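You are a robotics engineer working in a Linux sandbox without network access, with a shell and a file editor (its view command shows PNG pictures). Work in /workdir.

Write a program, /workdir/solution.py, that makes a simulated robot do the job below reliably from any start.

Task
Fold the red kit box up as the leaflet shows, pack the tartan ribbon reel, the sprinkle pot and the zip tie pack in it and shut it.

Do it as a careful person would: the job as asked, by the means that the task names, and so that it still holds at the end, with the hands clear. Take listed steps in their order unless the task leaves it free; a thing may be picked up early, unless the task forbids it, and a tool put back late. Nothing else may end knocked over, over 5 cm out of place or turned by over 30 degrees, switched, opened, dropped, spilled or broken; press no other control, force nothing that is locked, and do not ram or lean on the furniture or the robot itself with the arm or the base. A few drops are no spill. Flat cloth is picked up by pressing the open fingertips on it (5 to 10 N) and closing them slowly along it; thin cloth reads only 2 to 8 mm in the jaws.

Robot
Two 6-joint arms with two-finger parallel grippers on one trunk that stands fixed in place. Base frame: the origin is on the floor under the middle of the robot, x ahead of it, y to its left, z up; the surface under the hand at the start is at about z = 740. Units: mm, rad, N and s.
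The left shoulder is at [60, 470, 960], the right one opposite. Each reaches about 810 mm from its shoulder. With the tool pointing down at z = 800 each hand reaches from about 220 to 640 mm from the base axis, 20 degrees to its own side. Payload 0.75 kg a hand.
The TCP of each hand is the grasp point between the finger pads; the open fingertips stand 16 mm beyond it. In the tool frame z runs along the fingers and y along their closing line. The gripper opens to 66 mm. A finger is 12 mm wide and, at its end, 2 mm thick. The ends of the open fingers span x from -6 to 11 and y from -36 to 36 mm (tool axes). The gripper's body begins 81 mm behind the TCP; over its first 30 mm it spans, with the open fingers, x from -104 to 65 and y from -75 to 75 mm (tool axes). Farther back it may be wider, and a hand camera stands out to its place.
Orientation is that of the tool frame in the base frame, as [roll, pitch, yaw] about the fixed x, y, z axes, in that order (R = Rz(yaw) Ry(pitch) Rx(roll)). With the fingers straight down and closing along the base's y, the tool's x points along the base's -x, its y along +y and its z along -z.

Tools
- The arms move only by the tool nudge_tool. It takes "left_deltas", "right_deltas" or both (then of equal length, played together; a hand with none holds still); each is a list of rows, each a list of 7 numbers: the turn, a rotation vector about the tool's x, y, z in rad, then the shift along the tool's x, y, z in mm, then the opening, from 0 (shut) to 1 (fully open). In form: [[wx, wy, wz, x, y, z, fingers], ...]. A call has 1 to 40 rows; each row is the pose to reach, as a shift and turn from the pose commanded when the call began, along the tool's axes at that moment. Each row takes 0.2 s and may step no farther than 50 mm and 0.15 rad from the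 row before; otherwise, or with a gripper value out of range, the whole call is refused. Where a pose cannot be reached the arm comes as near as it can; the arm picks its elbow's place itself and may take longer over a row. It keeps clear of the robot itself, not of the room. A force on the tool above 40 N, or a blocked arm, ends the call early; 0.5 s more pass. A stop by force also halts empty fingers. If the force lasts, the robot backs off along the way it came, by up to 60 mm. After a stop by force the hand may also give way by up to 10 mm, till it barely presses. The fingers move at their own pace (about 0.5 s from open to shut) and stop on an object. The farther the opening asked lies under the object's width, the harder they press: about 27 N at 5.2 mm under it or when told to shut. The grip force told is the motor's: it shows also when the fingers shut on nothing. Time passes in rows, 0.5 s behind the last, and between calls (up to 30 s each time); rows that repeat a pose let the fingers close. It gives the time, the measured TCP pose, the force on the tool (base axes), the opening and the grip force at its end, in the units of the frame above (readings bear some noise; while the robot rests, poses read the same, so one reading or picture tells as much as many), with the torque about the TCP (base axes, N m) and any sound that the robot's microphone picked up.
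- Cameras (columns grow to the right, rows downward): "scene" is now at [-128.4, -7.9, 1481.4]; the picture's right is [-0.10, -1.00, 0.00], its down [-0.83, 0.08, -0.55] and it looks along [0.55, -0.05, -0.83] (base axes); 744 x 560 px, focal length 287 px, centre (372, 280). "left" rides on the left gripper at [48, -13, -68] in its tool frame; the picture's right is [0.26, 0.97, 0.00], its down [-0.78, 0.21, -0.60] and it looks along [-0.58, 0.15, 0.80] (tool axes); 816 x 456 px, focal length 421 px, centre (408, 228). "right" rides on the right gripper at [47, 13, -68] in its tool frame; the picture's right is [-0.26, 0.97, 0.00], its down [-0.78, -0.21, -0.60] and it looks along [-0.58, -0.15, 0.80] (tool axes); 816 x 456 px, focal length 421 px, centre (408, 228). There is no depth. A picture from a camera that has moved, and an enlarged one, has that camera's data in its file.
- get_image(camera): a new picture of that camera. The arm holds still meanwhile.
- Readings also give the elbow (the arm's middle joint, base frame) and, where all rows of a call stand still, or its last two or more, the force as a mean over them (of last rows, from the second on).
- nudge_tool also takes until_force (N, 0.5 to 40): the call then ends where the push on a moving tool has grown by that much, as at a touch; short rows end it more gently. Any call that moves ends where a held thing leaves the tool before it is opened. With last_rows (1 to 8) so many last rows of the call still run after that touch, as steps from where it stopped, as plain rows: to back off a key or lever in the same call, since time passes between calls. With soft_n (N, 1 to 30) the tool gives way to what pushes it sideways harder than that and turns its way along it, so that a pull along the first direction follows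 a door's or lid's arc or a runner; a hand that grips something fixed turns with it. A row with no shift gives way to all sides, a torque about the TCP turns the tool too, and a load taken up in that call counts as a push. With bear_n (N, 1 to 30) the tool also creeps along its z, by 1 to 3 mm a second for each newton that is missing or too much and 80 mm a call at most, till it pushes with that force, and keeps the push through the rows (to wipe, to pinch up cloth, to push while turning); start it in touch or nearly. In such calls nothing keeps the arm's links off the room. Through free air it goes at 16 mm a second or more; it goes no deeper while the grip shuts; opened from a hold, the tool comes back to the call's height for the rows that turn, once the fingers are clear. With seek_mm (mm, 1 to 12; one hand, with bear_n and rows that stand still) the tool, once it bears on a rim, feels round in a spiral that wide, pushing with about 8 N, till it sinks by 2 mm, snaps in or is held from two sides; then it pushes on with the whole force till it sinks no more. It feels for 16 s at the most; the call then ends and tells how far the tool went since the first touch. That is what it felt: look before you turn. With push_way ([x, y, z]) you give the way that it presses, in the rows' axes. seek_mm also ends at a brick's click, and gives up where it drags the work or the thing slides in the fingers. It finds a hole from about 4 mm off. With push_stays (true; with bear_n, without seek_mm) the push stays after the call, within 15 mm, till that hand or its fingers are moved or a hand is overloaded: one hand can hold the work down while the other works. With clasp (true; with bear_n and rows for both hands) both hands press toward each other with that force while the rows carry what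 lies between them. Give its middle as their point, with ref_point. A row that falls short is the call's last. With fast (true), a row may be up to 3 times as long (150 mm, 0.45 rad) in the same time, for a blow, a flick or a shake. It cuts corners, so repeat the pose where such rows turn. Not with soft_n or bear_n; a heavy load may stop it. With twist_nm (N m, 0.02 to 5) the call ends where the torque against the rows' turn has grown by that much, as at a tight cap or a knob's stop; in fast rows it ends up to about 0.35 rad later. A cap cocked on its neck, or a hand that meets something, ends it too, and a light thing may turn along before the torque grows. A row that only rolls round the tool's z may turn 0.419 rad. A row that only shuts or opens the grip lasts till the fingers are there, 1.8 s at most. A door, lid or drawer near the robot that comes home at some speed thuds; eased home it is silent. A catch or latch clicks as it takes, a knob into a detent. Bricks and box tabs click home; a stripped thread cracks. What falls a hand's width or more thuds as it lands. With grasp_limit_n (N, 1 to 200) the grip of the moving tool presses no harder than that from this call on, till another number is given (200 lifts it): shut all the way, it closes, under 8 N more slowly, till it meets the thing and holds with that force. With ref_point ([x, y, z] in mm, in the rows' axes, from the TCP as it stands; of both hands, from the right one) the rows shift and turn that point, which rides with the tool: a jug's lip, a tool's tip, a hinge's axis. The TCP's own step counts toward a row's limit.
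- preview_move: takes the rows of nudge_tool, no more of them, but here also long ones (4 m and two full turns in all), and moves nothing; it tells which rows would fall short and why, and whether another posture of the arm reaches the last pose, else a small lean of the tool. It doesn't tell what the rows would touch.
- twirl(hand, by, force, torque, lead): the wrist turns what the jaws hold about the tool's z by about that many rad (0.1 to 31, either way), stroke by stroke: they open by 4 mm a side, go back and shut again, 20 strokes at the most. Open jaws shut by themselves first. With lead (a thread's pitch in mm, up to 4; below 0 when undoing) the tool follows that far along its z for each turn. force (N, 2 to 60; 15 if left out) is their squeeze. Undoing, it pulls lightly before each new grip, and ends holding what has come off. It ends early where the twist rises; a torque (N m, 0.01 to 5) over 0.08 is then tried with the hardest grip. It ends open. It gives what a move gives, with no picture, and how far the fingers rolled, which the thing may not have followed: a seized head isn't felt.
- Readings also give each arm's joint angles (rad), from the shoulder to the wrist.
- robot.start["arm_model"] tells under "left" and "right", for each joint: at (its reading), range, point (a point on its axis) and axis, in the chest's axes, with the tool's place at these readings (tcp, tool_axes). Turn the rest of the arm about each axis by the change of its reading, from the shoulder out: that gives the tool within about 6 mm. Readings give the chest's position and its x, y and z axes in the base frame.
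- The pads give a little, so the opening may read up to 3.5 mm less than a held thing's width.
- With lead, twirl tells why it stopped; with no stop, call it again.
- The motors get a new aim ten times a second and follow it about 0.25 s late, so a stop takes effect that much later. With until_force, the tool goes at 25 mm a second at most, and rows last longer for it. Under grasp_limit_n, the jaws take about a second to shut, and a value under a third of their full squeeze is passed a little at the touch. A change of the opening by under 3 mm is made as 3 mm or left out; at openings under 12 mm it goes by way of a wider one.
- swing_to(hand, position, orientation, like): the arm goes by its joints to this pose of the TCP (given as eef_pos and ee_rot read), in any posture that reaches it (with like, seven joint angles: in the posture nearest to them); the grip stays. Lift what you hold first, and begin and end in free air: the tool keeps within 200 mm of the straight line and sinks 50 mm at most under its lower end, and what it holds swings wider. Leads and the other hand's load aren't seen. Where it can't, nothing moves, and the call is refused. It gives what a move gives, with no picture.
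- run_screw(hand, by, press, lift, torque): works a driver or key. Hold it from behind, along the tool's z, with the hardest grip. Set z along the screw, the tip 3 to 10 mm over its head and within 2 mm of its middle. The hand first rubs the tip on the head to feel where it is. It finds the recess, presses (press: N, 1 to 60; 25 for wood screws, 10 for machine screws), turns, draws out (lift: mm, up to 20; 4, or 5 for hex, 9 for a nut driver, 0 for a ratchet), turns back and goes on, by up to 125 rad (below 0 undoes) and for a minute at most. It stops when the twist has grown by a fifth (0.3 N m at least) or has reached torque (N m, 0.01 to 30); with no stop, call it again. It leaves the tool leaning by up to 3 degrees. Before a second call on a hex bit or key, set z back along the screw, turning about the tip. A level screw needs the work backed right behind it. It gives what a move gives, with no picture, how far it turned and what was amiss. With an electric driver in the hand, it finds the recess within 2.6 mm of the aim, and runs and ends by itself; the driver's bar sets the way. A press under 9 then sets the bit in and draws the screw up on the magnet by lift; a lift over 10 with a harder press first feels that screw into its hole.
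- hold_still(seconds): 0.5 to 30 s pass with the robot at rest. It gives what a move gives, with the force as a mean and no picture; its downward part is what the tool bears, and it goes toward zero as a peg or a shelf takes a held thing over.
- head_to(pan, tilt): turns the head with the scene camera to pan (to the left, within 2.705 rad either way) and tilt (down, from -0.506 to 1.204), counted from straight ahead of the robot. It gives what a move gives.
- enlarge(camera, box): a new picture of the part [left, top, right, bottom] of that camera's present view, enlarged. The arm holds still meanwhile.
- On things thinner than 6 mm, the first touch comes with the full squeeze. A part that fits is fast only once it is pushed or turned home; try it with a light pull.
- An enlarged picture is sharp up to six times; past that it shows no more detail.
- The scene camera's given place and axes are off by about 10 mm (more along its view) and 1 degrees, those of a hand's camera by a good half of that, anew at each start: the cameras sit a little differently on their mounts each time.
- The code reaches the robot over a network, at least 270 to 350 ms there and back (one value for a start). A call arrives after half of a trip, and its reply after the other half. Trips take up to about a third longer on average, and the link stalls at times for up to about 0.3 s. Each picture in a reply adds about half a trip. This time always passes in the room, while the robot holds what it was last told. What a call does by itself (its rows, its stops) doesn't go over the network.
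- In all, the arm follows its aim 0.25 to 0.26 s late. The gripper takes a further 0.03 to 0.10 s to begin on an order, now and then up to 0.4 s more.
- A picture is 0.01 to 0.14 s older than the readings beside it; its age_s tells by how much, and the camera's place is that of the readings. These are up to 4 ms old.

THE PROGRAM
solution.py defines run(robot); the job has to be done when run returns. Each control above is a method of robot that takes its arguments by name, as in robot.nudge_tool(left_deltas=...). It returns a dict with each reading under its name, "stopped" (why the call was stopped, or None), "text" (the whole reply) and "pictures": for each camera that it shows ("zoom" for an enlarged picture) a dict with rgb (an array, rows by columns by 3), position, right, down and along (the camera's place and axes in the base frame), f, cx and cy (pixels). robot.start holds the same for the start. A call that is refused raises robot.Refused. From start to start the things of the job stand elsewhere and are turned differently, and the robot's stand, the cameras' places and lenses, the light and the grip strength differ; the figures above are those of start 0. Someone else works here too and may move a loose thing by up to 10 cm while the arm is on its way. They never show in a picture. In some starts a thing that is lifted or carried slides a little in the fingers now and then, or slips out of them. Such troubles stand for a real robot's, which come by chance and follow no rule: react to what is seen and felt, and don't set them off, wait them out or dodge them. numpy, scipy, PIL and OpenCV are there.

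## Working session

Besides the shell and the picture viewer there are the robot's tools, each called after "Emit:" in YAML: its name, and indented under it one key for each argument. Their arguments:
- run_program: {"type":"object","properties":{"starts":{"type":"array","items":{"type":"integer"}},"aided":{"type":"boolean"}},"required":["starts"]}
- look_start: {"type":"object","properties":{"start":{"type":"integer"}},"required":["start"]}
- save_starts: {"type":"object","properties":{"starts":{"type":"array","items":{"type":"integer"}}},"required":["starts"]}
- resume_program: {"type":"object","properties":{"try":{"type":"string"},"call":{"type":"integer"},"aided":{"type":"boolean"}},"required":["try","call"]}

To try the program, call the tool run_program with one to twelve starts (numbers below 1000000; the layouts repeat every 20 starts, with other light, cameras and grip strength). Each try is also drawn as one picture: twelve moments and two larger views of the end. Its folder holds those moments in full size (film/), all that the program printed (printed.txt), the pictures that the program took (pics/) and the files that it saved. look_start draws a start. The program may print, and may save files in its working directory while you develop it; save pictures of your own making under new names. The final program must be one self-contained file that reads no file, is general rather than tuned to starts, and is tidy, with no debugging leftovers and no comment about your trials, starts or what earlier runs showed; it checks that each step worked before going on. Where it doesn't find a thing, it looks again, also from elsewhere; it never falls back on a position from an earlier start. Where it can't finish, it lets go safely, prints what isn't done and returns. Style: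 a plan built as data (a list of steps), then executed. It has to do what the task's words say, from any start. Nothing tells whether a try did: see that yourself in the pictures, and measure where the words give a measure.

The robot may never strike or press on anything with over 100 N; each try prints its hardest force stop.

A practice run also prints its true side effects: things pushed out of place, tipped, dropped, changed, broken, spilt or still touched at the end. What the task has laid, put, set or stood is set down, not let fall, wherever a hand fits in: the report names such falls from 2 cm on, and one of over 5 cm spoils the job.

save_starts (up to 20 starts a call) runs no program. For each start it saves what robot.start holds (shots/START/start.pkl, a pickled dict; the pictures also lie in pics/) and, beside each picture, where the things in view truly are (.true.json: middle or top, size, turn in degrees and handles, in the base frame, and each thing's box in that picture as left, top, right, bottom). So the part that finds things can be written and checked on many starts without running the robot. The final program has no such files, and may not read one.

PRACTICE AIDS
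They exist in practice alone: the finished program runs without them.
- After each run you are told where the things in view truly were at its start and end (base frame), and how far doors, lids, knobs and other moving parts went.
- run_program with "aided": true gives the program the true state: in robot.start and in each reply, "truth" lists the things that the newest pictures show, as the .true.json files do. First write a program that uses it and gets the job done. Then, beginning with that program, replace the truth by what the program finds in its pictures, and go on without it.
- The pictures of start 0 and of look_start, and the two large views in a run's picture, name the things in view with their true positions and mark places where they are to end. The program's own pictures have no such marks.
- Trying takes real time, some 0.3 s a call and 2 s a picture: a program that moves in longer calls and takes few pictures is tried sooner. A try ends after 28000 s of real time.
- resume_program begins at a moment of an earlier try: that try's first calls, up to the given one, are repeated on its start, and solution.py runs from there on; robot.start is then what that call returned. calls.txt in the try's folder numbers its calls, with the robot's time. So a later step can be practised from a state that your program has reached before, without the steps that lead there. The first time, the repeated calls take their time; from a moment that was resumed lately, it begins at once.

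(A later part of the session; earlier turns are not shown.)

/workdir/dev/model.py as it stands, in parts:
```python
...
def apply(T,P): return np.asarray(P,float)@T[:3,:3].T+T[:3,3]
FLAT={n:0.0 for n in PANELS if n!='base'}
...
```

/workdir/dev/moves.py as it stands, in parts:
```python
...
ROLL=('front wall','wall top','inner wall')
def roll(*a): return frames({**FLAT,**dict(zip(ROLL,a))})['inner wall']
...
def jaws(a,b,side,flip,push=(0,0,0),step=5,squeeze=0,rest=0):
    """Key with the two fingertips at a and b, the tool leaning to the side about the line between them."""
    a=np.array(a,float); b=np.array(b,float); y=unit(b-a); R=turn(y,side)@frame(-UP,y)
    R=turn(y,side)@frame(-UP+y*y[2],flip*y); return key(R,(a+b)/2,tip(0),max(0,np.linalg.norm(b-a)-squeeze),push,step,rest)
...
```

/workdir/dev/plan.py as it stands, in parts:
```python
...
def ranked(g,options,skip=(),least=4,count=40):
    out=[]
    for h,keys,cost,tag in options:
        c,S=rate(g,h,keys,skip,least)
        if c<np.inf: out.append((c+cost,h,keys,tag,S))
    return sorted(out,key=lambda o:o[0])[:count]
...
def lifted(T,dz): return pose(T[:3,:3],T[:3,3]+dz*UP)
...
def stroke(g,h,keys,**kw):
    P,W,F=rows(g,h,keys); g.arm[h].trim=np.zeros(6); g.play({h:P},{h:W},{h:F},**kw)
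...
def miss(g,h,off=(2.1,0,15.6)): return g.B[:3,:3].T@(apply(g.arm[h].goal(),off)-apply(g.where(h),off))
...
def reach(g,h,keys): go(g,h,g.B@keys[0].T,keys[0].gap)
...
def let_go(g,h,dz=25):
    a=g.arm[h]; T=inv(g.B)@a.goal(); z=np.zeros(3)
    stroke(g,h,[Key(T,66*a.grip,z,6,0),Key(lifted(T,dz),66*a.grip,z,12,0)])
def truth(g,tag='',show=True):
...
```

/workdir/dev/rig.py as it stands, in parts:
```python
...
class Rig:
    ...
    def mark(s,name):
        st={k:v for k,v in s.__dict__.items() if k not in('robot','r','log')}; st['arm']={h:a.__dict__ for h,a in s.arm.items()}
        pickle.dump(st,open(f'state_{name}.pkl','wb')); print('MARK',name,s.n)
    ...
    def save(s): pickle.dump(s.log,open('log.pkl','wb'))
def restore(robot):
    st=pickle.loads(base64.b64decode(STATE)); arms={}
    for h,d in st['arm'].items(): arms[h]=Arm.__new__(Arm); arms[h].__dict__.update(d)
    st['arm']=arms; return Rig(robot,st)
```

```bash
cd /workdir && cat dev/moves.py dev/e12.py
```

```text
def corner(R):
    """The x of the fingertip's lower corner."""
    return -2.84 if R[2,0]>0.02 else 7.06 if R[2,0]<-0.02 else 2.1
def scooper(u,lean,flip):
    """Key maker for the finger whose inner face pushes an edge that points along u."""
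    R=frame(-u*tan(4.5)-np.cross(UP,u)*tan(lean)-UP,flip*u)
    return lambda p,push=(0,0,0),step=6,gap=62,rest=0:key(R,[p[0],p[1],max(p[2],-1)],[corner(R),flip*gap/2,15.6],gap,push,step,rest)
def crack_keys(K,c,u,L,force,top):
    """Lifts a flat panel's edge by friction until its crease keeps a little of the bend."""
    def at(a,step):
        e=np.cos(np.radians(a))*u+np.sin(np.radians(a))*UP; n=np.sin(np.radians(-a))*u+np.cos(np.radians(a))*UP
        return K(c+L*e-2.3*n,-force*(1-a/120)*e+min(1,a/13)*230/L*n,step)
    p=c+L*u-2.5*UP; high=p+7*u+(L*np.sin(np.radians(top))+4)*UP
    keys=[K(high),K(p+7*u,-3*UP,5,rest=1),K(p,-force/2*u-3*UP,2),K(p,-force*u-2*UP,2),at(1.5,.5)]+[at(a,L/22) for a in np.linspace(6,top,4)]
    return keys,[keys[-1]._replace(push=keys[-1].push/4),K(high,step=8)]
def crack(g,h,make,force):
    for attempt in range(4):
        keys,back=make(force+2*attempt); reach(g,h,keys); stroke(g,h,keys[1:]); felt=g.r[h+'_grasp_force']; print('   felt',felt,miss(g,h).round(1),end=' '); stroke(g,h,back); truth(g,'cracked')
        if felt>0.8: return
    raise Stuck('the edge slips off the finger')
def behind(F,p,u,depth):
    """Fingertip place and push that hold a panel (pose F, edge point p, flat direction u) from its outer side."""
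    e=F[:3,:3]@u; n=F[:3,2]; steep=e@u<0.1
    return apply(F,p)-depth*(e if steep else UP+0.1*u),n if steep else -u
def side_keys(name,y,lean,flip,later,force=18):
    s=1 if name=='right' else -1; u=np.array([s,0,0.]); K=scooper(u,s*lean,flip)
    keys=[K([s*153.6,later,30]),K([s*153.6,later,-1],-2*UP,5,rest=1),K([s*146.6,later,-1],-8*u-UP,3)]
    at=lambda a:behind(frames({**FLAT,name+' side':a})[name+' side'],[s*146.6,later,0],u,12)
    for a,push in((20,9),(30,8),(45,7),(60,6),(75,6),(90,6),(105,7),(120,8),(138,8)): p,n=at(a); keys.append(K(p,push*n,5,62-a/6))
    return *crack_keys(K,np.array([s*96.4,y,1.5]),u,50.2,force,32),keys,[K(at(a)[0],step=10,gap=40) for a in(115,90,68)]+[K([s*123,later,66],step=10,gap=40)]
def fold_side(g,name):
    s=1 if name=='right' else -1; skip=[name+n for n in(' side',' front ear',' back ear')]; ys=(-80,-40,0,40,80)
    tags=[(h,(y,lean*SIGN[h],flip,np.clip(y+on*SIGN[h],-85,85))) for h,y,lean,flip,on in product(SIGN,ys,(0,4,8),(1,-1),(0,45))]
    work=[(h,sum(side_keys(name,*t),[]),(t[1]/3)**2+abs(t[3]-t[0])/60,t) for h,t in tags]
    w,hold=best_pair(ranked(g,work,skip,least=2,count=80),holds(g,SIGN,[(-s*x,y) for y in ys for x in(45,)],21),lambda w,h:((w[0]-h[0][1])/20)**2)
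    press(g,hold); h=w[1]; crack(g,h,lambda force:side_keys(name,*w[3],force)[:2],18); over,back=side_keys(name,*w[3])[2:]
    stroke(g,h,over); settle(g,h,5,1); stroke(g,h,back); truth(g,name+' side'); let_go(g,hold[1])
def ear_keys(g,name,end,lean,toward,flip):
    s=1 if name=='right' else -1; e=1 if end=='back' else -1; R=leaning(lean,toward,flip)
    def at(a,side=87,r=37):
        F=frames({**FLAT,name+' side':side})[name+' side']
        return apply(F,[s*132,e*98.3,1.5])+r*(np.cos(np.radians(a))*np.array([0,e,0.])+np.sin(np.radians(a))*F[:3,2])
    now=g.A[name+' side']; start=g.A[f'{name} {end} ear']; K=lambda p,step=9,rest=0:key(R,p,tip(0),0,step=step,rest=rest)
    return [K(at(start-32,now)+35*UP),K(at(start-32,now))]+[K(at(a)) for a in np.linspace(start,136,8)]+[K(at(136),rest=1),K(at(95)),K(at(65)),K(at(50)+35*UP,12)]
def bearing(g,h,p):
    d=(inv(g.B)@[*shoulder(h),1])[:2]-p; return np.degrees(np.arctan2(d[1],d[0]))
def fold_ear(g,name,end):
    skip=[name+' side',f'{name} {end} ear']; work=[]; e=1 if end=='back' else -1; s=1 if name=='right' else -1
    for h in SIGN:
        work+=[(h,ear_keys(g,name,end,lean,bearing(g,h,[s*80,e*98])+swing,flip),(lean/14)**2,(lean,swing,flip)) for lean,swing,flip in product((3,14,25),(-40,0,40),(1,-1))]
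    w,hold=best_pair(ranked(g,work,skip),holds(g,SIGN,[(0,-e*y) for y in(0,50)]+[(-s*30,-e*50)],15))
    press(g,hold); reach(g,w[1],w[2]); stroke(g,w[1],w[2][1:]); truth(g,f'{name} {end} ear'); let_go(g,hold[1])
ROLL=('front wall','wall top','inner wall')
def roll(*a): return frames({**FLAT,**dict(zip(ROLL,a))})['inner wall']
def front_keys(x,lean,flip,force=12):
    u=np.array([0,-1.,0]); K=scooper(u,lean,flip); end=210.5 if 35<abs(x)<71 else 207.5
    first=crack_keys(K,np.array([x,-101.7,1.5]),u,end-101.7,force,26); second=[K([x,-end-8,40]),K([x,-end-8,-1],-2*UP,6,rest=1),K([x,-end,-1],-5*u-UP,3)]
    for a,depth,force in(((10,4,4),6,6),((25,9,8),10,5),((45,13,11),14,4),((62,17,14),20,3),((78,20,16),24,3),((88,24,20),24,3)):
        p,n=behind(roll(*a),[x,-end,0],u,depth+end-207.5); second.append(K(p,force*n,7))
    second+=[K(behind(roll(*a),[x,-end,0],u,20)[0],step=12) for a in((70,14,10),(52,8,5),(36,4,2))]
    return *first,second+[second[-1]._replace(T=lifted(second[-1].T,40))]
def jaws(a,b,side,flip,push=(0,0,0),step=5,squeeze=0,rest=0):
    """Key with the two fingertips at a and b, the tool leaning to the side about the line between them."""
    a=np.array(a,float); b=np.array(b,float); y=unit(b-a); R=turn(y,side)@frame(-UP,y)
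    R=turn(y,side)@frame(-UP+y*y[2],flip*y); return key(R,(a+b)/2,tip(0),max(0,np.linalg.norm(b-a)-squeeze),push,step,rest)
def tuck_keys(x,side,flip):
    keys=[]; on=lambda a,r:apply(roll(*a),[x,-159.5-r,0])
    for a,lift in(((30,2,0),25),((30,2,0),0),((50,10,8),0),((70,15,12),0),((88,22,18),0)):
        b=on(a,26)+lift*UP+(a[0]<40)*np.array([0,-14,4]); keys.append(jaws(b-[0,27,27],b,side,flip,step=7))
    for a,r,z in((30,26,45),(45,28,38),(60,32,28),(75,34,21),(84,34,19),(90,34,18.4)): keys.append(jaws([x,-103.2,z],on((90,a,a),r),side,flip,step=4))
    return keys+[keys[-1]._replace(gap=2,rest=3)],[keys[-1]._replace(gap=30,rest=2),keys[-1]._replace(gap=30,T=lifted(keys[-1].T,55),step=12)]
def fold_front(g):
    skip=list(ROLL)+[n for n in FLAT if 'front ear' in n]; xs=(-20,0,20,53,80)
    work=[('left',sum(front_keys(*t),[]),(t[1]/4)**2+(t[0]/60)**2,t) for t in product(xs,(0,4,8),(1,-1))]
    w,hold=best_pair(ranked(g,work,skip),holds(g,['right'],[(x,y) for x in(0,20,45) for y in(30,65)],17),lambda w,h:((w[0]-h[0][0])/20)**2)
    press(g,hold); crack(g,'left',lambda force:front_keys(*w[3],force)[:2],12); stroke(g,'left',front_keys(*w[3])[2]); truth(g,'front up'); g.mark('up')
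def tuck(g):
    skip=list(ROLL)+[n for n in FLAT if 'front ear' in n]
    t=ranked(g,[('left',sum(tuck_keys(*t),[]),(t[1]/20)**2+(t[0]/30)**2,t) for t in product((0,20),(0,-12,-24,12,24),(1,-1))],skip)[0]; print(t[0],t[3])
    K,out=tuck_keys(*t[3]); reach(g,'left',K)
    for a,b in((1,4),(4,6),(6,7),(7,8),(8,9),(9,11),(11,12)): stroke(g,'left',K[a:b]); print(miss(g,'left').round(1),g.r['left_opening'],g.r['left_grasp_force'],end=' '); truth(g,'')
    stroke(g,'left',out); truth(g,'tucked'); let_go(g,'right')
def drag(g,goal):
    D=inv(g.B)@goal; mid=[between(np.eye(4),D,t) for t in np.linspace(0,1,steps(np.eye(4),D,12,.04)+1)[1:]]; work={h:[] for h in SIGN}
    for h,spots in(('left',[(x,-y) for x in(-60,0,60) for y in(70,130,180)]),('right',[(x,y) for x in(-60,0,60) for y in(70,130,230)])):
        for p in spots:
            if p[1]<-100 and g.A['front wall']>5 or p[1]>100 and g.A['back wall']>5: continue
            d=(inv(g.B)@[*shoulder(h),1])[:2]-p; home=np.degrees(np.arctan2(d[1],d[0]))
            for lean,swing,flip in product((6,20,35),(-45,0,45),(1,-1)):
                K=hold_keys(leaning(lean,home+swing,flip),p,0,11); K+=[K[-1]._replace(T=M@K[-1].T,step=30) for M in mid]
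                work[h].append((h,K,(lean/30)**2-abs(p[1])/200,(p,lean,swing,flip)))
    pair=best_pair(ranked(g,work['left']),ranked(g,work['right'])); K={o[1]:o[2] for o in pair}
    for h in K: reach(g,h,K[h])
    together(g,{h:k[1:3] for h,k in K.items()}); together(g,{h:k[3:] for h,k in K.items()})
    together(g,{h:[k[-1]._replace(push=k[-1].push*f,rest=1) for f in(.5,0)]+[k[-1]._replace(T=lifted(k[-1].T,25),push=np.zeros(3),step=10)] for h,k in K.items()})
    g.B=goal; truth(g,'dragged')
def run(robot):
    g=restore(robot); g.A=dict(FLAT); cheat_things(g,(682,-47,269),(399,225,178))
    try:
        fold_side(g,'left'); drag(g,boxpose([388,-90,np.radians(180)])); fold_side(g,'right'); g.mark('sides')
        for n,e in product(('left','right'),('front','back')): fold_ear(g,n,e)
        g.mark('ears'); fold_front(g); tuck(g); g.mark('front')
    except Stuck as e: print('STUCK',e)
    finally: g.save()
```

```bash
cd /workdir && cat dev/rig.py dev/kin.py dev/tools.py dev/cal.py; cat mk.sh; tail -40 runs/037_start14/printed.txt; ls runs/037_start14/pics | tail -20; cat dev/mont.py
```

```text
import pickle,base64
np.set_printoptions(suppress=True,linewidth=200)
def inv(T):
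    o=np.eye(4); o[:3,:3]=T[:3,:3].T; o[:3,3]=-T[:3,:3].T@T[:3,3]; return o
DOWN=np.diag([-1.,1,-1])
def rotvec(R): return Rot.from_matrix(R).as_rotvec()
def orient(yaw=0,lean=0,toward=0):
    t=np.radians(toward)
    return Rot.from_rotvec(np.radians(lean)*np.array([np.sin(t),-np.cos(t),0])).as_matrix()@rz(np.radians(yaw))@DOWN
def between(A,B,t): return pose(A[:3,:3]@Rot.from_rotvec(rotvec(A[:3,:3].T@B[:3,:3])*t).as_matrix(),A[:3,3]+(B[:3,3]-A[:3,3])*t)
def steps(A,B,step,turn): return int(max(1,np.ceil(np.linalg.norm(B[:3,3]-A[:3,3])/step-1e-6),np.ceil(np.linalg.norm(rotvec(A[:3,:3].T@B[:3,:3]))/turn)))
def fill(A,B,step,turn):
    n=steps(A,B,step,turn); return [between(A,B,k/n) for k in range(1,n+1)]
def project(p,X):
    d=np.asarray(X)-p['position']; z=d@p['along']
    return np.stack([p['cx']+p['f']*(d@p['right'])/z,p['cy']+p['f']*(d@p['down'])/z],-1)
def weight(h,q):
    T,o,a=fk(h,q,True); lev=lambda c,j:(a[j,1]*(c[0]-o[j,0])-a[j,0]*(c[1]-o[j,1]))*9.81e-3
    C=[(0.9,o[2],2),(0.55,o[3],4),(0.9,T[:3,3]-110*T[:3,2]-8*T[:3,0],6)]
    return np.array([sum(m*lev(c,j) for m,c,n in C if j<n) for j in range(6)])
SAG=np.array([0,2.85,1.5,9,5,0])*1e-3; BAND=np.array([3,12.5,8,3,5,3.3])*1e-3; BANDL=np.array([0,1.,0,0,0,0])*1e-3
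STIFF=np.array([150,265,227,100,150,30.])
class Stuck(Exception): pass
class Arm:
    def __init__(s,h,r):
        s.h=h; s.cmd=read_pose(r,h); s.q=ik(h,s.cmd); s.way=np.zeros(6); s.grip=1.0; s.push=np.zeros(3); s.trim=np.zeros(6)
        s.offs=np.zeros(6); s.tool=np.eye(4); s.mount0=inv(s.cmd)@cam_pose(r['pictures'][h]); s.mount=s.mount0.copy()
    def goal(s): return fk(s.h,s.q+s.offs)@s.tool
    def solve(s,T,near=None): return ik(s.h,T@inv(s.tool),near)
    def command(s,q,push=None):
        s.way=np.clip(s.way+(q-s.q)/0.0015,-1,1); s.q=q; t=weight(s.h,q)
        if push is not None: s.push=np.array(push,float)
        return fk(s.h,q+getattr(s,'trim',0)-SAG*t+s.way*(BAND+BANDL*np.abs(t))+jac(s.h,q,(2,0,15))[:3].T@s.push/STIFF)
class Rig:
    def __init__(s,robot,state=None):
        s.robot=robot; s.r=robot.start; s.log=[]; s.n=0
        if state: s.__dict__.update(state); return
        s.arm={h:Arm(h,s.r) for h in SIGN}; s.scene0={k:v for k,v in s.r['pictures']['scene'].items() if k!='rgb'}
    def mark(s,name):
        st={k:v for k,v in s.__dict__.items() if k not in('robot','r','log')}; st['arm']={h:a.__dict__ for h,a in s.arm.items()}
        pickle.dump(st,open(f'state_{name}.pkl','wb')); print('MARK',name,s.n)
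    def call(s,name,**kw):
        r=getattr(s.robot,name)(**kw); s.n+=1
        if 't' in r:
            s.r=r
            extra=[l for l in r['text'].split('\n') if not l.startswith(('t:','left_','right_','chest','head','stops so')) and 'joints allow' not in l]
            if extra: print('  #',s.n,extra)
        return r
    def where(s,h):
        a=s.arm[h]; q=ik(h,read_pose(s.r,h),q6(s.r,h)); q=q6(s.r,h) if q is None else q
        return fk(h,q+a.offs)@a.tool
    def swing(s,h,T):
        a=s.arm[h]; q=a.solve(T)-a.offs; C=a.command(q)
        s.call('swing_to',hand=h,position=[float(v) for v in C[:3,3]],orientation=[float(v) for v in Rot.from_matrix(C[:3,:3]).as_euler('xyz')],like=[float(v) for v in np.insert(q,2,0)]); a.cmd=C
    def play(s,paths,grips={},pushes={},**kw):
        n=max(len(P) for P in paths.values()); C={}; G={}
        for h,P in paths.items():
            a=s.arm[h]; qs=[]; q=a.q+a.offs
            for T in P:
                q=a.solve(T,q)
                if margin(q)<0.03: raise ValueError(f'no way {h} {T[:3,3]} {q}')
                qs.append(q-a.offs)
            F=np.array(pushes.get(h,a.push),float); F=F if F.ndim>1 else np.tile(F,(len(qs),1))
            C[h]=[a.command(q,f) for q,f in zip(qs,F)]; C[h]+=[C[h][-1]]*(n-len(P))
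            g=grips.get(h,a.grip); G[h]=list(g)+[g[-1]]*(n-len(g)) if np.ndim(g) else [g]*n; a.grip=G[h][-1]
        rows=[]; last={h:s.arm[h].cmd for h in C}
        for k in range(n):
            m=max(steps(last[h],C[h][k],48,0.145) for h in C)
            for j in range(1,m+1): rows.append({h:(between(last[h],C[h][k],j/m),G[h][k]) for h in C})
            last={h:C[h][k] for h in C}
        for k in range(0,len(rows),40):
            args={}
            for h in C:
                I=inv(s.arm[h].cmd); R=[]
                for row in rows[k:k+40]:
                    D=I@row[h][0]; R.append([*map(float,rotvec(D[:3,:3])),*map(float,D[:3,3]),float(row[h][1])])
                args[h+'_deltas']=R; s.arm[h].cmd=row[h][0]
            s.call('nudge_tool',**args,**kw)
            if s.r['stopped'] or 'out of reach' in s.r.get('text',''): raise Stuck('halted')
    def path(s,h,Ts,step=20,turn=0.1):
        P=[]; A=s.arm[h].goal()
        for T in Ts: P+=fill(A,T,step,turn); A=T
        return P
    def move(s,h,Ts,grip=None,step=20,turn=0.1,hold=0,push=None,**kw):
        if not isinstance(Ts,list): Ts=[Ts]
        s.play({h:s.path(h,Ts,step,turn)+[Ts[-1]]*hold},{} if grip is None else {h:grip},{} if push is None else {h:push},**kw)
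    def jpath(s,h,T):
        a=s.arm[h].q+s.arm[h].offs; b=ik(h,T); assert margin(b)>0.03,b
        n=int(np.ceil(max(np.abs(b-a).max()/0.11,np.linalg.norm(T[:3,3]-fk(h,a)[:3,3])/38,steps(fk(h,a),T,38,0.125))))
        return [fk(h,a+(b-a)*k/n) for k in range(1,n+1)]
    def jmove(s,h,T,grip=None,hold=0): s.play({h:s.jpath(h,T)+[T]*hold},{} if grip is None else {h:grip})
    def shot(s,cam,tag='',box=None):
        r=s.call('get_image',camera=cam) if box is None else s.call('enlarge',camera=cam,box=[int(v) for v in box])
        p=list(r['pictures'].values())[0]
        s.log.append(dict(tag=tag,cam=cam,box=box,pic=p,r={k:v for k,v in s.r.items() if k not in('pictures','text')},truth=r.get('truth'),n=s.n))
        return p
    def zoom(s,X,half,tag=''):
        c=project(s.scene0,X); half=half*s.scene0['f']/np.linalg.norm(X-s.scene0['position'])
        c=np.clip(c,[half,half*.75],[744-half,560-half*.75])
        return s.shot('scene',tag,[c[0]-half,c[1]-half*.75,c[0]+half,c[1]+half*.75])
    def save(s): pickle.dump(s.log,open('log.pkl','wb'))
def restore(robot):
    st=pickle.loads(base64.b64decode(STATE)); arms={}
    for h,d in st['arm'].items(): arms[h]=Arm.__new__(Arm); arms[h].__dict__.update(d)
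    st['arm']=arms; return Rig(robot,st)
import numpy as np
from scipy.spatial.transform import Rotation as Rot
SIGN={'left':-1.0,'right':1.0}
LO=np.array([-3.054,-1.815,0.035,-3.054,-1.832,-3.054]); HI=np.array([3.054,1.221,3.106,3.054,2.199,3.054])
TOOL=np.array([[0,0,1.],[0,1,0],[-1,0,0]])
def rx(a): c,s=np.cos(a),np.sin(a); return np.array([[1,0,0],[0,c,-s],[0,s,c]])
def ry(a): c,s=np.cos(a),np.sin(a); return np.array([[c,0,s],[0,1,0],[-s,0,c]])
def rz(a): c,s=np.cos(a),np.sin(a); return np.array([[c,-s,0],[s,c,0],[0,0,1]])
def pose(R,p):
    T=np.eye(4); T[:3,:3]=R; T[:3,3]=p; return T
def fk(hand,q,full=False):
    s=SIGN[hand]; o=np.array([60,-470*s,960.])
    R0=rz(s*q[0]); R1=R0@ry(q[1]); e=o+R1@[60,0,300.]
    R2=R1@ry(q[2]-np.pi/2); w=e+R2@[300,0,0.]
    R3=R2@rx(s*q[3]); R4=R3@ry(q[4]); R5=R4@rx(s*q[5])
    T=pose(R5@TOOL,w+R5@[200.,0,0])
    if full:
        return T,np.array([o,o,e,w,w,w]),np.array([[0,0,s],R0[:,1],R0[:,1],s*R2[:,0],R3[:,1],s*R4[:,0]])
    return T
def q6(r,hand): return np.array(r[hand+'_joint angles'])[[0,1,3,4,5,6]]
def read_pose(r,hand): return pose(Rot.from_euler('xyz',r[hand+'_ee_rot']).as_matrix(),r[hand+'_eef_pos'])
UPPER=np.hypot(60,300); BEND=np.arctan2(60,300)
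def ik(hand,T,near=None):
    """Joint angles (elbow up) for a tool pose, or None when out of reach."""
    s=SIGN[hand]; d=T[:3,3]-200*T[:3,2]-[60,-470*s,960.]
    r=np.hypot(d[0],d[1]); D=np.linalg.norm(d)
    if D>UPPER+299: return None
    t=np.pi/2-np.arctan2(d[2],r)-np.arccos(np.clip((UPPER**2+D*D-300**2)/(2*UPPER*D),-1,1))
    f=np.arctan2(UPPER*np.cos(t)-d[2],r-UPPER*np.sin(t))
    head=np.arctan2(d[1],d[0])
    M=(rz(head)@ry(f)).T@T[:3,:3]@TOOL.T
    b=np.arccos(np.clip(M[0,0],-1,1)); a=np.arctan2(M[1,0],-M[2,0]); c=np.arctan2(M[0,1],M[0,2])
    wrap=lambda v:(v+np.pi)%(2*np.pi)-np.pi
    qs=[np.array([s*head,t-BEND,f-t+BEND+np.pi/2,s*wrap(a+k*np.pi),b*(1-2*k),s*wrap(c+k*np.pi)]) for k in (0,1)]
    return qs[0] if near is None else min(qs,key=lambda q:np.abs(q-near).sum())
def margin(q): return -1 if q is None else min((q-LO).min(),(HI-q).min())
def jac(hand,q,off=(0,0,0)):
    T,o,a=fk(hand,q,True); p=(T@[*off,1])[:3]
    return np.r_[np.cross(a,p-o).T/1000,a.T]
def unit(v): v=np.array(v,float); return v/np.linalg.norm(v)
def frame(z,y):
    z=unit(z); y=unit(np.array(y,float)-z*(z@np.array(y,float))); return np.array([np.cross(y,z),y,z]).T
def tan(a): return np.tan(np.radians(a))
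def put(g,R,p,off=(2.1,0,15.6)):
    """tool pose with the tool point off at box point p, box orientation R"""
    return g.B@pose(R,np.array(p,float)-R@np.array(off,float))
def raised(T,z): return pose(T[:3,:3],[T[0,3],T[1,3],z])
def travel(g,h,T,z=870,grip=None,hold=0):
    a=g.arm[h]; G=a.goal(); P=g.path(h,[raised(G,max(z,G[2,3]))],30); U=raised(T,max(z,T[2,3]))
    A=ik(h,P[-1],a.q); Bq=ik(h,U); assert margin(Bq)>0.03,(h,Bq)
    n=int(max(np.abs(A-Bq).max()/0.11,np.linalg.norm(U[:3,3]-P[-1][:3,3])/38))+1
    P+=[fk(h,A+(Bq-A)*k/n) for k in range(1,n+1)]+fill(U,T,22,.1)+[T]*hold
    g.play({h:P},{} if grip is None else {h:grip})
def angles(g):
    out={}
    for t in g.log[-1]['truth'] or []:
        if 'now' in t and abs(t['now'])>0: out[t['name'][12:]]=t['now']
        if t['name']=='red kit box': out['box']=(*t['centre'],t['yaw'],t['tilt'])
    return out
def tipbox(g,h,off=(2.1,0,15.6)): return (inv(g.B)@g.where(h)@[*off,1])[:3].round(1)
def look(g,tag,p=(0,0,0),half=170,hand=None):
    if hand: g.shot(hand,tag)
    g.zoom((g.B@[*p,1])[:3],half,tag); print(tag,angles(g))
def arc(c,r,a0,a1,n,u):
    """points about the hinge point c; u is the flat panel's direction"""
    return [np.array(c,float)+r*(np.cos(a)*np.array(u,float)+np.sin(a)*np.array([0,0,1.])) for a in np.radians(np.linspace(a0,a1,n))]
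def bdir(g,v): return g.B[:3,:3]@np.array(v,float)
def hold(g,h,R,p,N=10):
    travel(g,h,put(g,R,[p[0],p[1],16]),grip=0); g.move(h,put(g,R,[p[0],p[1],4]),step=4)
    g.play({h:[g.arm[h].goal()]*4},{},{h:[[0,0,-N*k/3] for k in(1,2,3,3)]}); print('hold',tipbox(g,h),g.r[h+'_wrist_force'])
def rebox(g):
    t=[t for t in g.log[-1]['truth'] if t['name']=='red kit box']
    if t: g.B=boxpose([t[0]['centre'][0],t[0]['centre'][1],np.radians(t[0]['yaw'])])
def pick(g,h,R,p,off):
    best=None
    for s in(1,-1):
        Rr=R@np.diag([s,s,1.]); o=(off[0],off[1]*s,off[2]); q=ik(h,put(g,Rr,p,o))
        if q is not None and (best is None or abs(q[5])<best[0]): best=(abs(q[5]),Rr,o)
    return best[1:]
def span(g,A,Bp,x,s=1):
    """tool pose and opening with the two fingertips at box points A and Bp; x = hinge direction"""
    A=np.array(A,float);Bp=np.array(Bp,float); y=unit(Bp-A); z=np.cross(x,y); z=z if z[2]<0 else -z
    return put(g,frame(z,s*y),(A+Bp)/2),np.linalg.norm(Bp-A)/66
def under(c,u,L,a,th,d):
    """fingertip place that holds a panel (hinge c, flat direction u, length L) at angle a from below"""
    u=np.array(u,float); up=np.array([0,0,1.]); a=np.radians(a); t=np.radians(th+6)
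    e=np.cos(a)*u+np.sin(a)*up; n=np.sin(a)*u-np.cos(a)*up; f=-np.sin(t)*u-np.cos(t)*up
    return np.array(c,float)+L*e+1.5*n+d*(f if a+t<np.pi/2 else -e)
PARK={'left':pose(DOWN,[330,480,1000]),'right':pose(DOWN,[330,-560,1000])}
def boxpose(x): return pose(rz(x[2]),[x[0],x[1],740])
def solve_mount(a,pics):
    x=np.zeros(6); sg=np.r_[[.012]*3,[4]*3]
    for reach in(30,14,6,3):
        FM=[finger_match(p,a.mount0@twist(x),FINGER,gap,reach) for p,gap in pics]
        o=least_squares(lambda x:np.concatenate([finger_res(p,a.mount0@twist(x),FINGER,gap,m) for (p,gap),m in zip(pics,FM)]+[x/sg]),x,x_scale=sg,loss='cauchy',f_scale=reach/4); x=o.x
    a.mount=a.mount0@twist(x); print(a.h,'mount',np.degrees(x[:3]).round(2),x[3:].round(1),len(o.fun),o.fun.std().round(2))
def solve_cal(g,views,x0):
    P,N=flat_samples(2.0); sg=np.r_[15,15,.03,np.tile(np.r_[[.02]*6,.005,.005,.001,2,2,1],2)]
    def f(x):
        I=inv(boxpose(x)); Y={'left':x[3:15],'right':x[15:]}
        return np.concatenate([((proj(p,I@fk(h,q+Y[h][:6])@twist(Y[h][6:])@g.arm[h].mount,P[i])-m)*n).sum(1)*np.sqrt(12/len(i)) for h,p,q,(i,m,n) in views]+[(x-x0)/sg*0.7])
    o=least_squares(f,x0,x_scale=sg); x=o.x; g.B=boxpose(x)
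    for h,y in(('left',x[3:15]),('right',x[15:])): g.arm[h].offs=y[:6]; g.arm[h].tool=twist(y[6:])
    return x,np.sqrt(np.mean(o.fun**2)*len(o.fun)/12/len(views))
def pick_views(g,h,count):
    rng=np.random.default_rng(0); a=g.arm[h]; P,N=flat_samples(8.0); P=P@g.B[:3,:3].T+g.B[:3,3]; C=[]; K=dict(f=421,cx=408,cy=228)
    while len(C)<60:
        R=orient(rng.uniform(-150,150),rng.uniform(0,35),rng.uniform(0,360)); p=(g.B@[rng.uniform(-130,130),rng.uniform(-200,200),rng.uniform(70,170),1])[:3]; T=pose(R,p); q=ik(h,T)
        if margin(q)<0.3 or q[2]<0.6 or q[4]<0.5 or p[0]<270 or (T@[0,0,-200,1])[0]<230 or margin(ik(h,raised(T,max(880,p[2]))))<0.2: continue
        uv=proj(K,T@a.mount,P); vis=(uv[:,0]>0)&(uv[:,0]<816)&(uv[:,1]>0)&(uv[:,1]<np.where(np.abs(uv[:,0]-408)<130,456,110))&((P-(T@a.mount)[:3,3])@(T@a.mount)[:3,2]>50)
        if vis.sum()>55: C.append((T,q))
    info=np.eye(6)*1e-3; out=[]
    for k in range(count):
        Js=[jac(h,q)*np.array([1,1,1,.1,.1,.1])[:,None] for T,q in C]
        i=int(np.argmax([np.linalg.slogdet(info+J.T@J)[1] for J in Js])); info+=Js[i].T@Js[i]; out.append(C.pop(i))
    return [T for T,q in sorted(out,key=lambda c:c[1][5])]
def calibrate(g,b0):
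    x0=np.r_[b0,np.zeros(24)]; g.B=boxpose(x0); views=[]
    for h in SIGN: g.swing(h,PARK[h])
    flat=g.zoom((g.B@[0,90,0,1])[:3],360,'flat')
    for h in('right','left'):
        a=g.arm[h]; pics=[]
        for k,T in enumerate(pick_views(g,h,8)):
            travel(g,h,T,880,grip=[1,.6][k%2],hold=3); p=g.shot(h,'cal'); pics.append((p,g.r[h+'_opening']))
            if k in(1,7): solve_mount(a,pics)
            q=ik(h,cam_pose(p)@inv(a.mount0),q6(g.r,h)); o=fit_cam(p,inv(g.B)@fk(h,q+a.offs)@a.tool@a.mount)
            if o is None or o[2]>0.6: print('bad view'); continue
            views.append((h,p,q,o[1])); x,rms=solve_cal(g,views,x0)
        print(h,len(views),round(rms,2))
        travel(g,h,PARK[h],900)
    print('box',x[:2].round(1),np.degrees(x[2]).round(2),[(np.degrees(y[:9]).round(2),y[9:].round(1)) for y in(x[3:15],x[15:])])
    o=fit_cam(flat,inv(g.B)@cam_pose(flat),prior=(0.02,10)); g.scene=g.B@o[0]
#!/bin/bash
# mk.sh main.py [state.pkl]
cd /workdir
( cat dev/kin.py dev/flat.py dev/rig.py dev/fing.py dev/cal.py dev/tools.py dev/model.py dev/plan.py dev/moves.py; if [ -n "$2" ]; then echo "STATE='$(base64 -w0 $2)'"; fi; cat $1 ) > solution.py
python3 -m py_compile solution.py
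left side [359. -90.] 179.8 ls=68
  pair -2.0 l -0.9 ((0,-180),6,-45,1) r -1.1 ((-60,230),6,-45,1) gap 259
dragged [390. -90.] 180.1 ls?68
  pair 7.2 r 2.2 (0,0,-1,45) l 0.8 ((-45,-40),34,-20,1) gap 30
   held [10.0, -12.1, 19.0]
   felt 0.1 [19.  -3.6 -3.4] cracked [403. -87.] 181.6 ls=68
   felt 0.1 [20.1 -5.4 -3.8] cracked [418. -85.] 183.0 ls=68
   felt 3.4 [10.3 -5.6  3.3] cracked [432. -84.] 184.5 rs=8 ls=67
   miss [ 2.3  1.1 -1.3] 40.3 1.0
right side [436. -83.] 185.3 rs=69 ls=67
MARK sides 79
  pair 3.8 l 3.7 (25,0,-1) r 0.1 ((0,50),12,25,1) gap 44
   held [5.8, 4.9, 20.9]
left front ear [431. -89.] 185.3 rs=69 ls=62 lfe=63
  pair 4.8 r 4.5 (14,-40,1) l 0.4 ((30,-50),24,-20,1) gap 33
   held [1.7, -0.8, 19.0]
left back ear [431. -90.] 185.4 rs=69 ls=66 lfe=63 lbe=68
  pair 1.1 l 1.0 (14,40,1) r 0.1 ((0,50),12,25,1) gap 41
   held [4.8, 1.4, 19.9]
right front ear [431. -90.] 185.4 rs=69 rfe=73 ls=66 lfe=63 lbe=68
  pair 1.0 r 0.0 (3,-40,1) l 0.8 ((0,-50),24,-20,-1) gap 31
   held [-3.0, 2.2, 21.5]
right back ear [431. -91.] 185.3 rs=69 rfe=73 rbe=74 ls=66 lfe=63 lbe=68
MARK ears 108
  pair 3.5 l 2.1 (53,0,-1) r 0.2 ((45,65),12,0,-1) gap 23
   held [6.8, 4.7, 20.5]
   felt 0.1 [ -4.6 -10.3  -3.9] cracked [432. -93.] 185.0 rs=69 rfe=73 rbe=74 ls=66 lfe=63 lbe=68
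   felt 2.7 [-1.8 -6.1 -2.4] cracked [432. -95.] 184.9 rs=69 rfe=73 rbe=74 ls=66 lfe=63 lbe=68
front up [433. -95.] 184.5 fw=25 wt=35 rs=69 rfe=73 rbe=74 ls=66 lfe=63 lbe=68
MARK up 122
3.228308634777086 (20, 0, -1)
[2.7 2.  0.7] 38.6 0.0  [432. -95.] 184.4 fw=50 wt=56 iw=5 rs=69 rfe=73 rbe=74 ls=63 lfe=67 lbe=68
[  2.6  -4.6 -12.1] 38.1 0.1  [432. -95.] 184.5 fw=89 wt=42 rs=67 rfe=102 rbe=74 ls=63 lfe=103 lbe=68
[  3.   -6.4 -17. ] 40.6 0.2  [432. -95.] 184.4 fw=92 wt=50 iw=5 rs=68 rfe=112 rbe=74 ls=65 lfe=114 lbe=68
[  2.9 -10.5 -26.1] 37.6 0.1  [432. -95.] 184.5 fw=98 wt=53 iw=6 rs=72 rfe=124 rbe=74 ls=69 lfe=127 lbe=68
[  3.3 -15.1 -34.6] 27.0 1.6  [432. -95.] 184.4 fw=100 wt=57 iw=8 rs=72 rfe=136 rbe=74 ls=73 lfe=136 lbe=68
[  3.2 -19.5 -40. ] 10.6 3.8  [432. -95.] 184.5 fw=89 wt=72 iw=9 rs=74 rfe=131 rbe=74 ls=74 lfe=131 lbe=68
[  3.3 -19.4 -40.1] 3.7 3.2  [432. -95.] 184.4 fw=85 wt=76 iw=9 rs=75 rfe=129 rbe=74 ls=75 lfe=128 lbe=68
tucked [432. -95.] 184.5 fw=81 wt=56 iw=4 rs=70 rfe=95 rbe=74 ls=69 lfe=96 lbe=68
MARK front 140
154_zoom.json
154_zoom.png
158_zoom.json
158_zoom.png
161_zoom.json
161_zoom.png
163_zoom.json
163_zoom.png
165_zoom.json
165_zoom.png
167_zoom.json
167_zoom.png
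170_zoom.json
170_zoom.png
172_zoom.json
172_zoom.png
174_zoom.json
174_zoom.png
176_zoom.json
176_zoom.png
import sys,pickle,numpy as np,cv2
def montage(ims,cols,w,out,labels=None):
    ims=[cv2.resize(i,(w,int(round(i.shape[0]*w/i.shape[1]))),interpolation=cv2.INTER_AREA) for i in ims]
    h=max(i.shape[0] for i in ims); rows=(len(ims)+cols-1)//cols
    W=np.zeros((rows*h,cols*w,3),np.uint8)
    for k,i in enumerate(ims):
        y,x=(k//cols)*h,(k%cols)*w; W[y:y+i.shape[0],x:x+w]=i
        if labels: cv2.putText(W,str(labels[k]),(x+3,y+14),0,0.45,(255,255,0),1,cv2.LINE_AA)
    cv2.imwrite(out,W[:,:,::-1])
if __name__=='__main__':
    L=pickle.load(open(sys.argv[1]+'/log.pkl','rb')); idx=eval(sys.argv[2]) if sys.argv[2]!='all' else range(len(L))
    montage([L[i]['pic']['rgb'] for i in idx],int(sys.argv[3]),int(sys.argv[4]),'pics/m.png',[f"{i} {L[i]['tag']}" for i in idx])
```

```bash
cd /workdir && python3 dev/mont.py runs/037_start14 "[-9,-8,-7,-5,-3,-1]" 3 600
```

```text
(no output)
```

View /workdir/pics/m.png

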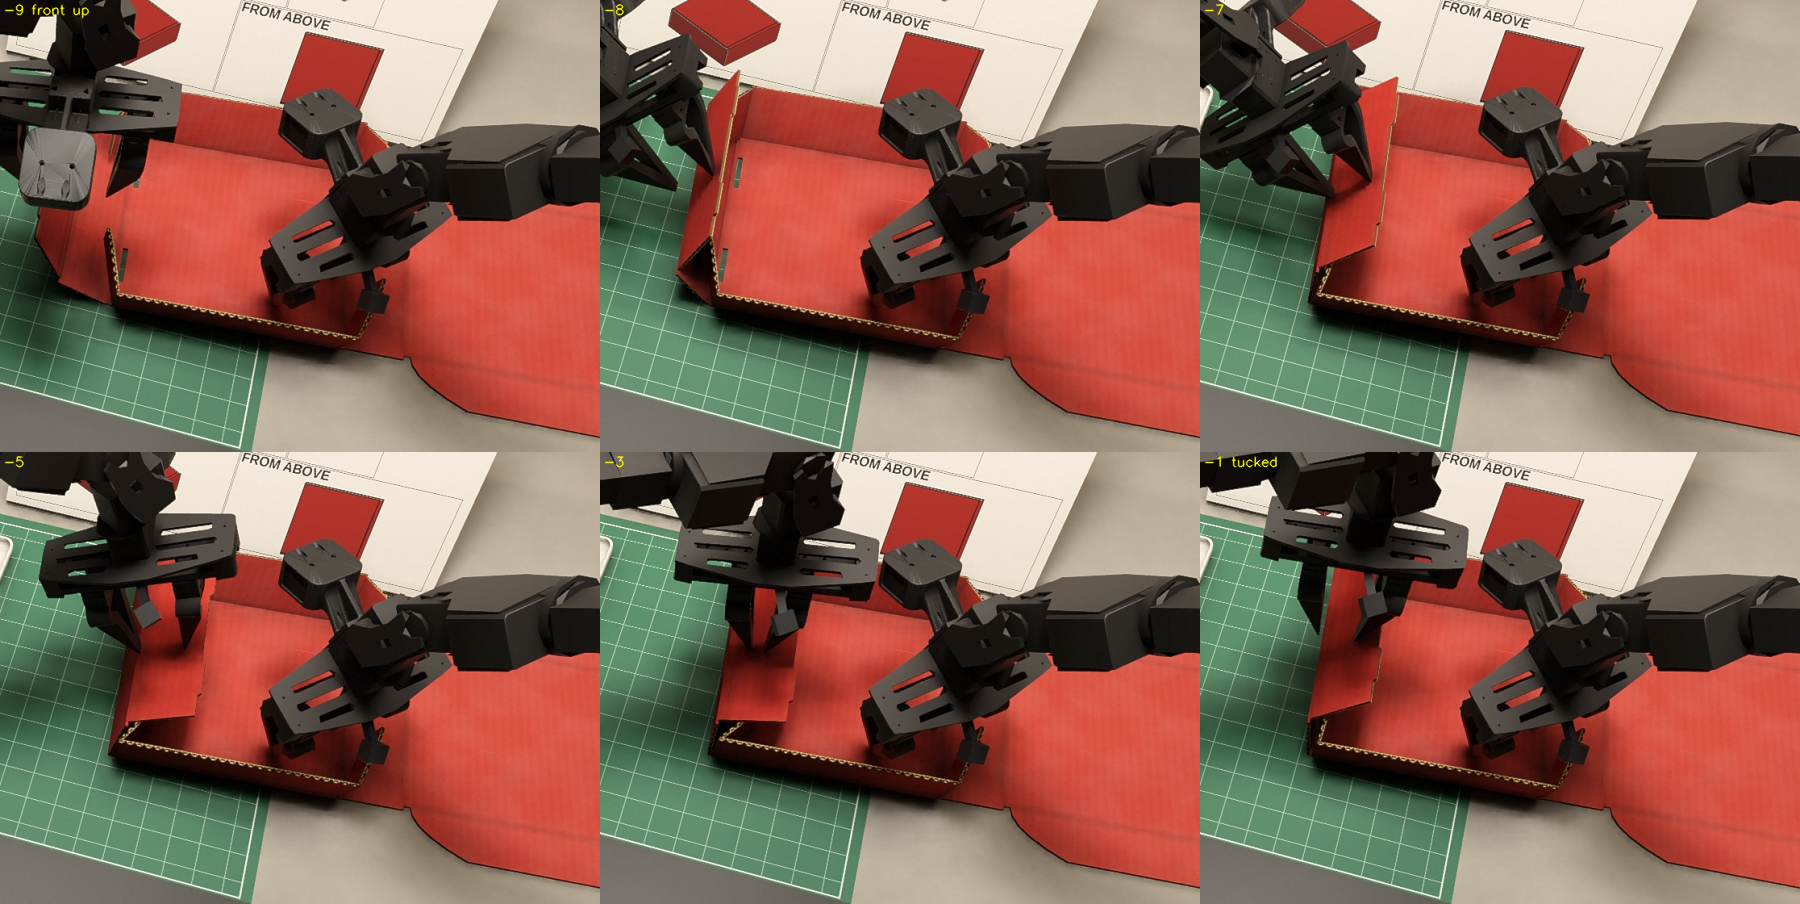

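```bash
cd /workdir && cat > dev/e14.py <<'EOF'
def on(a,r,x): return apply(roll(*a),[x,-159.5-r,0])
def tuck_keys(x,side,flip):
    keys=[]
    def K(b,lean,gap,push=(0,0,0),step=6): return jaws(b-gap*np.array([0,np.cos(np.radians(lean)),np.sin(np.radians(lean))]),b,side,flip,push,step)
    keys+=[K(on((25,35,0),30,x)+[0,-18,25],45,54),K(on((25,35,0),30,x)+[0,-12,0],45,54)]
    for a,lean,gap,f in(((45,35,0),45,54,2),((65,35,0),45,54,2),((85,38,0),45,54,3),((90,50,4),35,52,4),((90,68,8),22,50,5),((90,80,12),12,50,6)):
        keys.append(K(on(a,30,x),lean,gap,f*roll(*a)[:3,2]))
    for a,r,z in((20,32,38),(35,32,30),(50,33,24),(65,35,19),(80,37,16),(90,38,14.4)): keys.append(jaws([x,-104,z],on((90,90,a),r,x),side,flip,[0,0,-7*np.cos(np.radians(a))],step=4))
    return keys+[keys[-1]._replace(gap=2,rest=3)],[keys[-1]._replace(gap=30,rest=2),keys[-1]._replace(gap=30,T=lifted(keys[-1].T,55),step=12)]
def tuck(g):
    skip=list(ROLL)+[n for n in FLAT if 'front ear' in n]
    t=ranked(g,[('left',sum(tuck_keys(*t),[]),(t[1]/20)**2+(t[0]/30)**2,t) for t in product((0,20),(0,-12,-24,12,24),(1,-1))],skip)[0]; print(t[0],t[3])
    K,out=tuck_keys(*t[3]); reach(g,'left',K)
    for a,b in((1,3),(3,5),(5,6),(6,7),(7,8),(8,9),(9,10),(10,11),(11,12),(12,13),(13,15)): stroke(g,'left',K[a:b]); print(b,miss(g,'left').round(1),g.r['left_opening'],g.r['left_grasp_force'],end=' '); truth(g,'')
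    stroke(g,'left',out); truth(g,'tucked'); let_go(g,'right')
def run(robot):
    g=restore(robot)
    try: tuck(g); g.mark('front')
    except Stuck as e: print('STUCK',e)
    finally: g.save()
EOF
./mk.sh dev/e14.py runs/037_start14/state_up.pkl
```

```text
(no output)
```

Emit:
resume_program:
  try: "037_start14"
  call: 122
  aided: true

```text
start 14: the program ran to its end; ended at 458 s after 26 calls; force stops 0; side effects: kit box inner is still touched; picture: runs/038_start14/film.png
truly, at the start (base frame, mm): red kit box middle [374.0, -83.0, 741.0], turned -180.0 degrees; tartan ribbon reel middle [309.0, 228.0, 756.0], turned -92.0 degrees; red kit box inside top [374.0, -85.0, 743.0], turned -180.0 degrees; sprinkle pot middle [394.0, 225.0, 757.0], turned -92.0 degrees; zip tie pack middle [479.0, 222.0, 754.0], turned -92.0 degrees; towel middle [480.0, 433.0, 761.0], its own corners [[614.0, 447.0, 742.0], [541.0, 495.0, 741.0], [345.0, 369.0, 763.0], [471.0, 448.0, 783.0]], 21% lying open; trims tray middle [399.0, 225.0, 746.0], turned -92.0 degrees; red kit box front wall middle [373.0, 44.0, 741.0], turned to -0.0 degrees (shut 90.0, open 0.0); red kit box right side middle [252.0, -84.0, 741.0], turned to 0.0 degrees (shut 90.0, open 0.0); red kit box wall top middle [373.0, 73.0, 741.0], turned to -0.0 degrees (shut 90.0, open 0.0); red kit box right front ear middle [251.0, 44.0, 741.0], turned to -0.0 degrees (shut 90.0, open 0.0); red kit box left side middle [496.0, -83.0, 741.0], turned to 0.0 degrees (shut 90.0, open 0.0); red kit box inner wall middle [373.0, 101.0, 741.0], turned to 0.0 degrees (shut 90.0, open 0.0); red kit box back wall middle [375.0, -211.0, 741.0], turned to -0.0 degrees (shut 90.0, open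 0.0); red kit box left front ear middle [495.0, 45.0, 741.0], turned to -0.0 degrees (shut 90.0, open 0.0); red kit box right back ear middle [253.0, -211.0, 741.0], turned to 0.0 degrees (shut 90.0, open 0.0)
truly, at the end (base frame, mm): red kit box middle [432.0, -96.0, 741.0], turned -175.0 degrees; tartan ribbon reel middle [309.0, 228.0, 756.0], turned -92.0 degrees; red kit box inside top [433.0, -98.0, 743.0], turned -175.0 degrees; sprinkle pot middle [394.0, 225.0, 757.0], turned -92.0 degrees; zip tie pack middle [479.0, 222.0, 754.0], turned -92.0 degrees; red kit box inner wall middle [426.0, -9.0, 809.0], turned to 5.0 degrees (shut 90.0, open 0.0); red kit box wall top middle [424.0, 15.0, 793.0], turned to 64.8 degrees (shut 90.0, open 0.0); red kit box right back ear middle [362.0, -208.0, 775.0], turned to 74.1 degrees (shut 90.0, open 0.0); red kit box front wall middle [424.0, 11.0, 766.0], turned to 75.7 degrees (shut 90.0, open 0.0); red kit box right front ear middle [348.0, -6.0, 775.0], turned to 92.6 degrees (shut 90.0, open 0.0); red kit box right side middle [328.0, -105.0, 766.0], turned to 70.5 degrees (shut 90.0, open 0.0); red kit box back wall middle [442.0, -223.0, 742.0], turned to -0.0 degrees (shut 90.0, open 0.0); red kit box left front ear middle [503.0, 6.0, 776.0], turned to 93.4 degrees (shut 90.0, open 0.0); red kit box left back ear middle [522.0, -199.0, 775.0], turned to 67.7 degrees (shut 90.0, open 0.0); red kit box left side middle [538.0, -88.0, 766.0], turned to 69.4 degrees (shut 90.0, open 0.0); red kit box lid middle [452.0, -345.0, 741.0], turned to 0.0 degrees (shut 90.0, open 0.0)
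truly, parts that move: red kit box front wall turns from 90 (shut) to 0 (open) degrees: -0 at the start, -0 to 97 on the way, 75.7 at the end; red kit box right side turns from 90 (shut) to 0 (open) degrees: 0 at the start, 0 to 135.2 on the way, 70.5 at the end; red kit box wall top turns from 90 (shut) to 0 (open) degrees: -0 at the start, -0.4 to 77.3 on the way, 64.8 at the end; red kit box right front ear turns from 90 (shut) to 0 (open) degrees: -0 at the start, -1.2 to 140.3 on the way, 92.6 at the end; red kit box left side turns from 90 (shut) to 0 (open) degrees: 0 at the start, 0 to 134 on the way, 69.4 at the end; red kit box inner wall turns from 90 (shut) to 0 (open) degrees: 0 at the start, -0.3 to 12.3 on the way, 5 at the end; red kit box back wall turns from 90 (shut) to 0 (open) degrees: -0 at the start, -0 to -0 on the way, -0 at the end; red kit box left front ear turns from 90 (shut) to 0 (open) degrees: -0 at the start, -0.1 to 140.1 on the way, 93.4 at the end
3.261324564405993 (20, 0, -1)
3 [ 0.7 -1.4 -2.2] 53.6 0.1  [432. -95.] 184.5 fw=41 wt=44 iw=2 rs=69 rfe=73 rbe=74 ls=66 lfe=63 lbe=68
5 [0.4 0.5 1.1] 53.4 0.1  [432. -95.] 184.4 fw=67 wt=62 iw=7 rs=67 rfe=82 rbe=74 ls=63 lfe=85 lbe=68
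6 [ 0.2 -1.5 -2.3] 51.0 0.8  [432. -95.] 184.4 fw=78 wt=62 iw=8 rs=67 rfe=98 rbe=74 ls=63 lfe=100 lbe=68
7 [ 0.  -3.9 -7.4] 51.5 1.8  [432. -95.] 184.5 fw=85 wt=63 iw=10 rs=70 rfe=111 rbe=74 ls=66 lfe=114 lbe=68
8 [  0.4  -6.1 -12.3] 51.8 2.7  [432. -95.] 184.5 fw=88 wt=65 iw=11 rs=73 rfe=119 rbe=74 ls=69 lfe=123 lbe=68
9 [  0.1  -8.8 -17.5] 41.4 3.9  [432. -95.] 184.5 fw=90 wt=69 iw=12 rs=77 rfe=127 rbe=74 ls=74 lfe=132 lbe=68
10 [  0.4  -9.3 -25.1] 36.2 0.5  [432. -95.] 184.5 fw=91 wt=72 iw=7 rs=77 rfe=128 rbe=74 ls=75 lfe=132 lbe=68
11 [  0.7 -12.8 -30.9] 33.0 0.1  [432. -95.] 184.4 fw=94 wt=72 iw=4 rs=79 rfe=131 rbe=74 ls=76 lfe=135 lbe=68
12 [  0.5 -15.6 -36. ] 27.7 5.5  [432. -95.] 184.5 fw=96 wt=70 iw=5 rs=80 rfe=133 rbe=74 ls=77 lfe=138 lbe=68
13 [  1.3 -19.3 -39.8] 17.4 2.5  [432. -95.] 184.5 fw=97 wt=70 iw=5 rs=78 rfe=140 rbe=74 ls=79 lfe=140 lbe=68
15 [  1.4 -22.5 -42. ] 3.4 5.8  [432. -95.] 184.5 fw=90 wt=77 iw=7 rs=79 rfe=136 rbe=74 ls=79 lfe=136 lbe=68
tucked [432. -95.] 184.5 fw=75 wt=68 iw=6 rs=71 rfe=94 rbe=74 ls=70 lfe=95 lbe=68
MARK front 148
```

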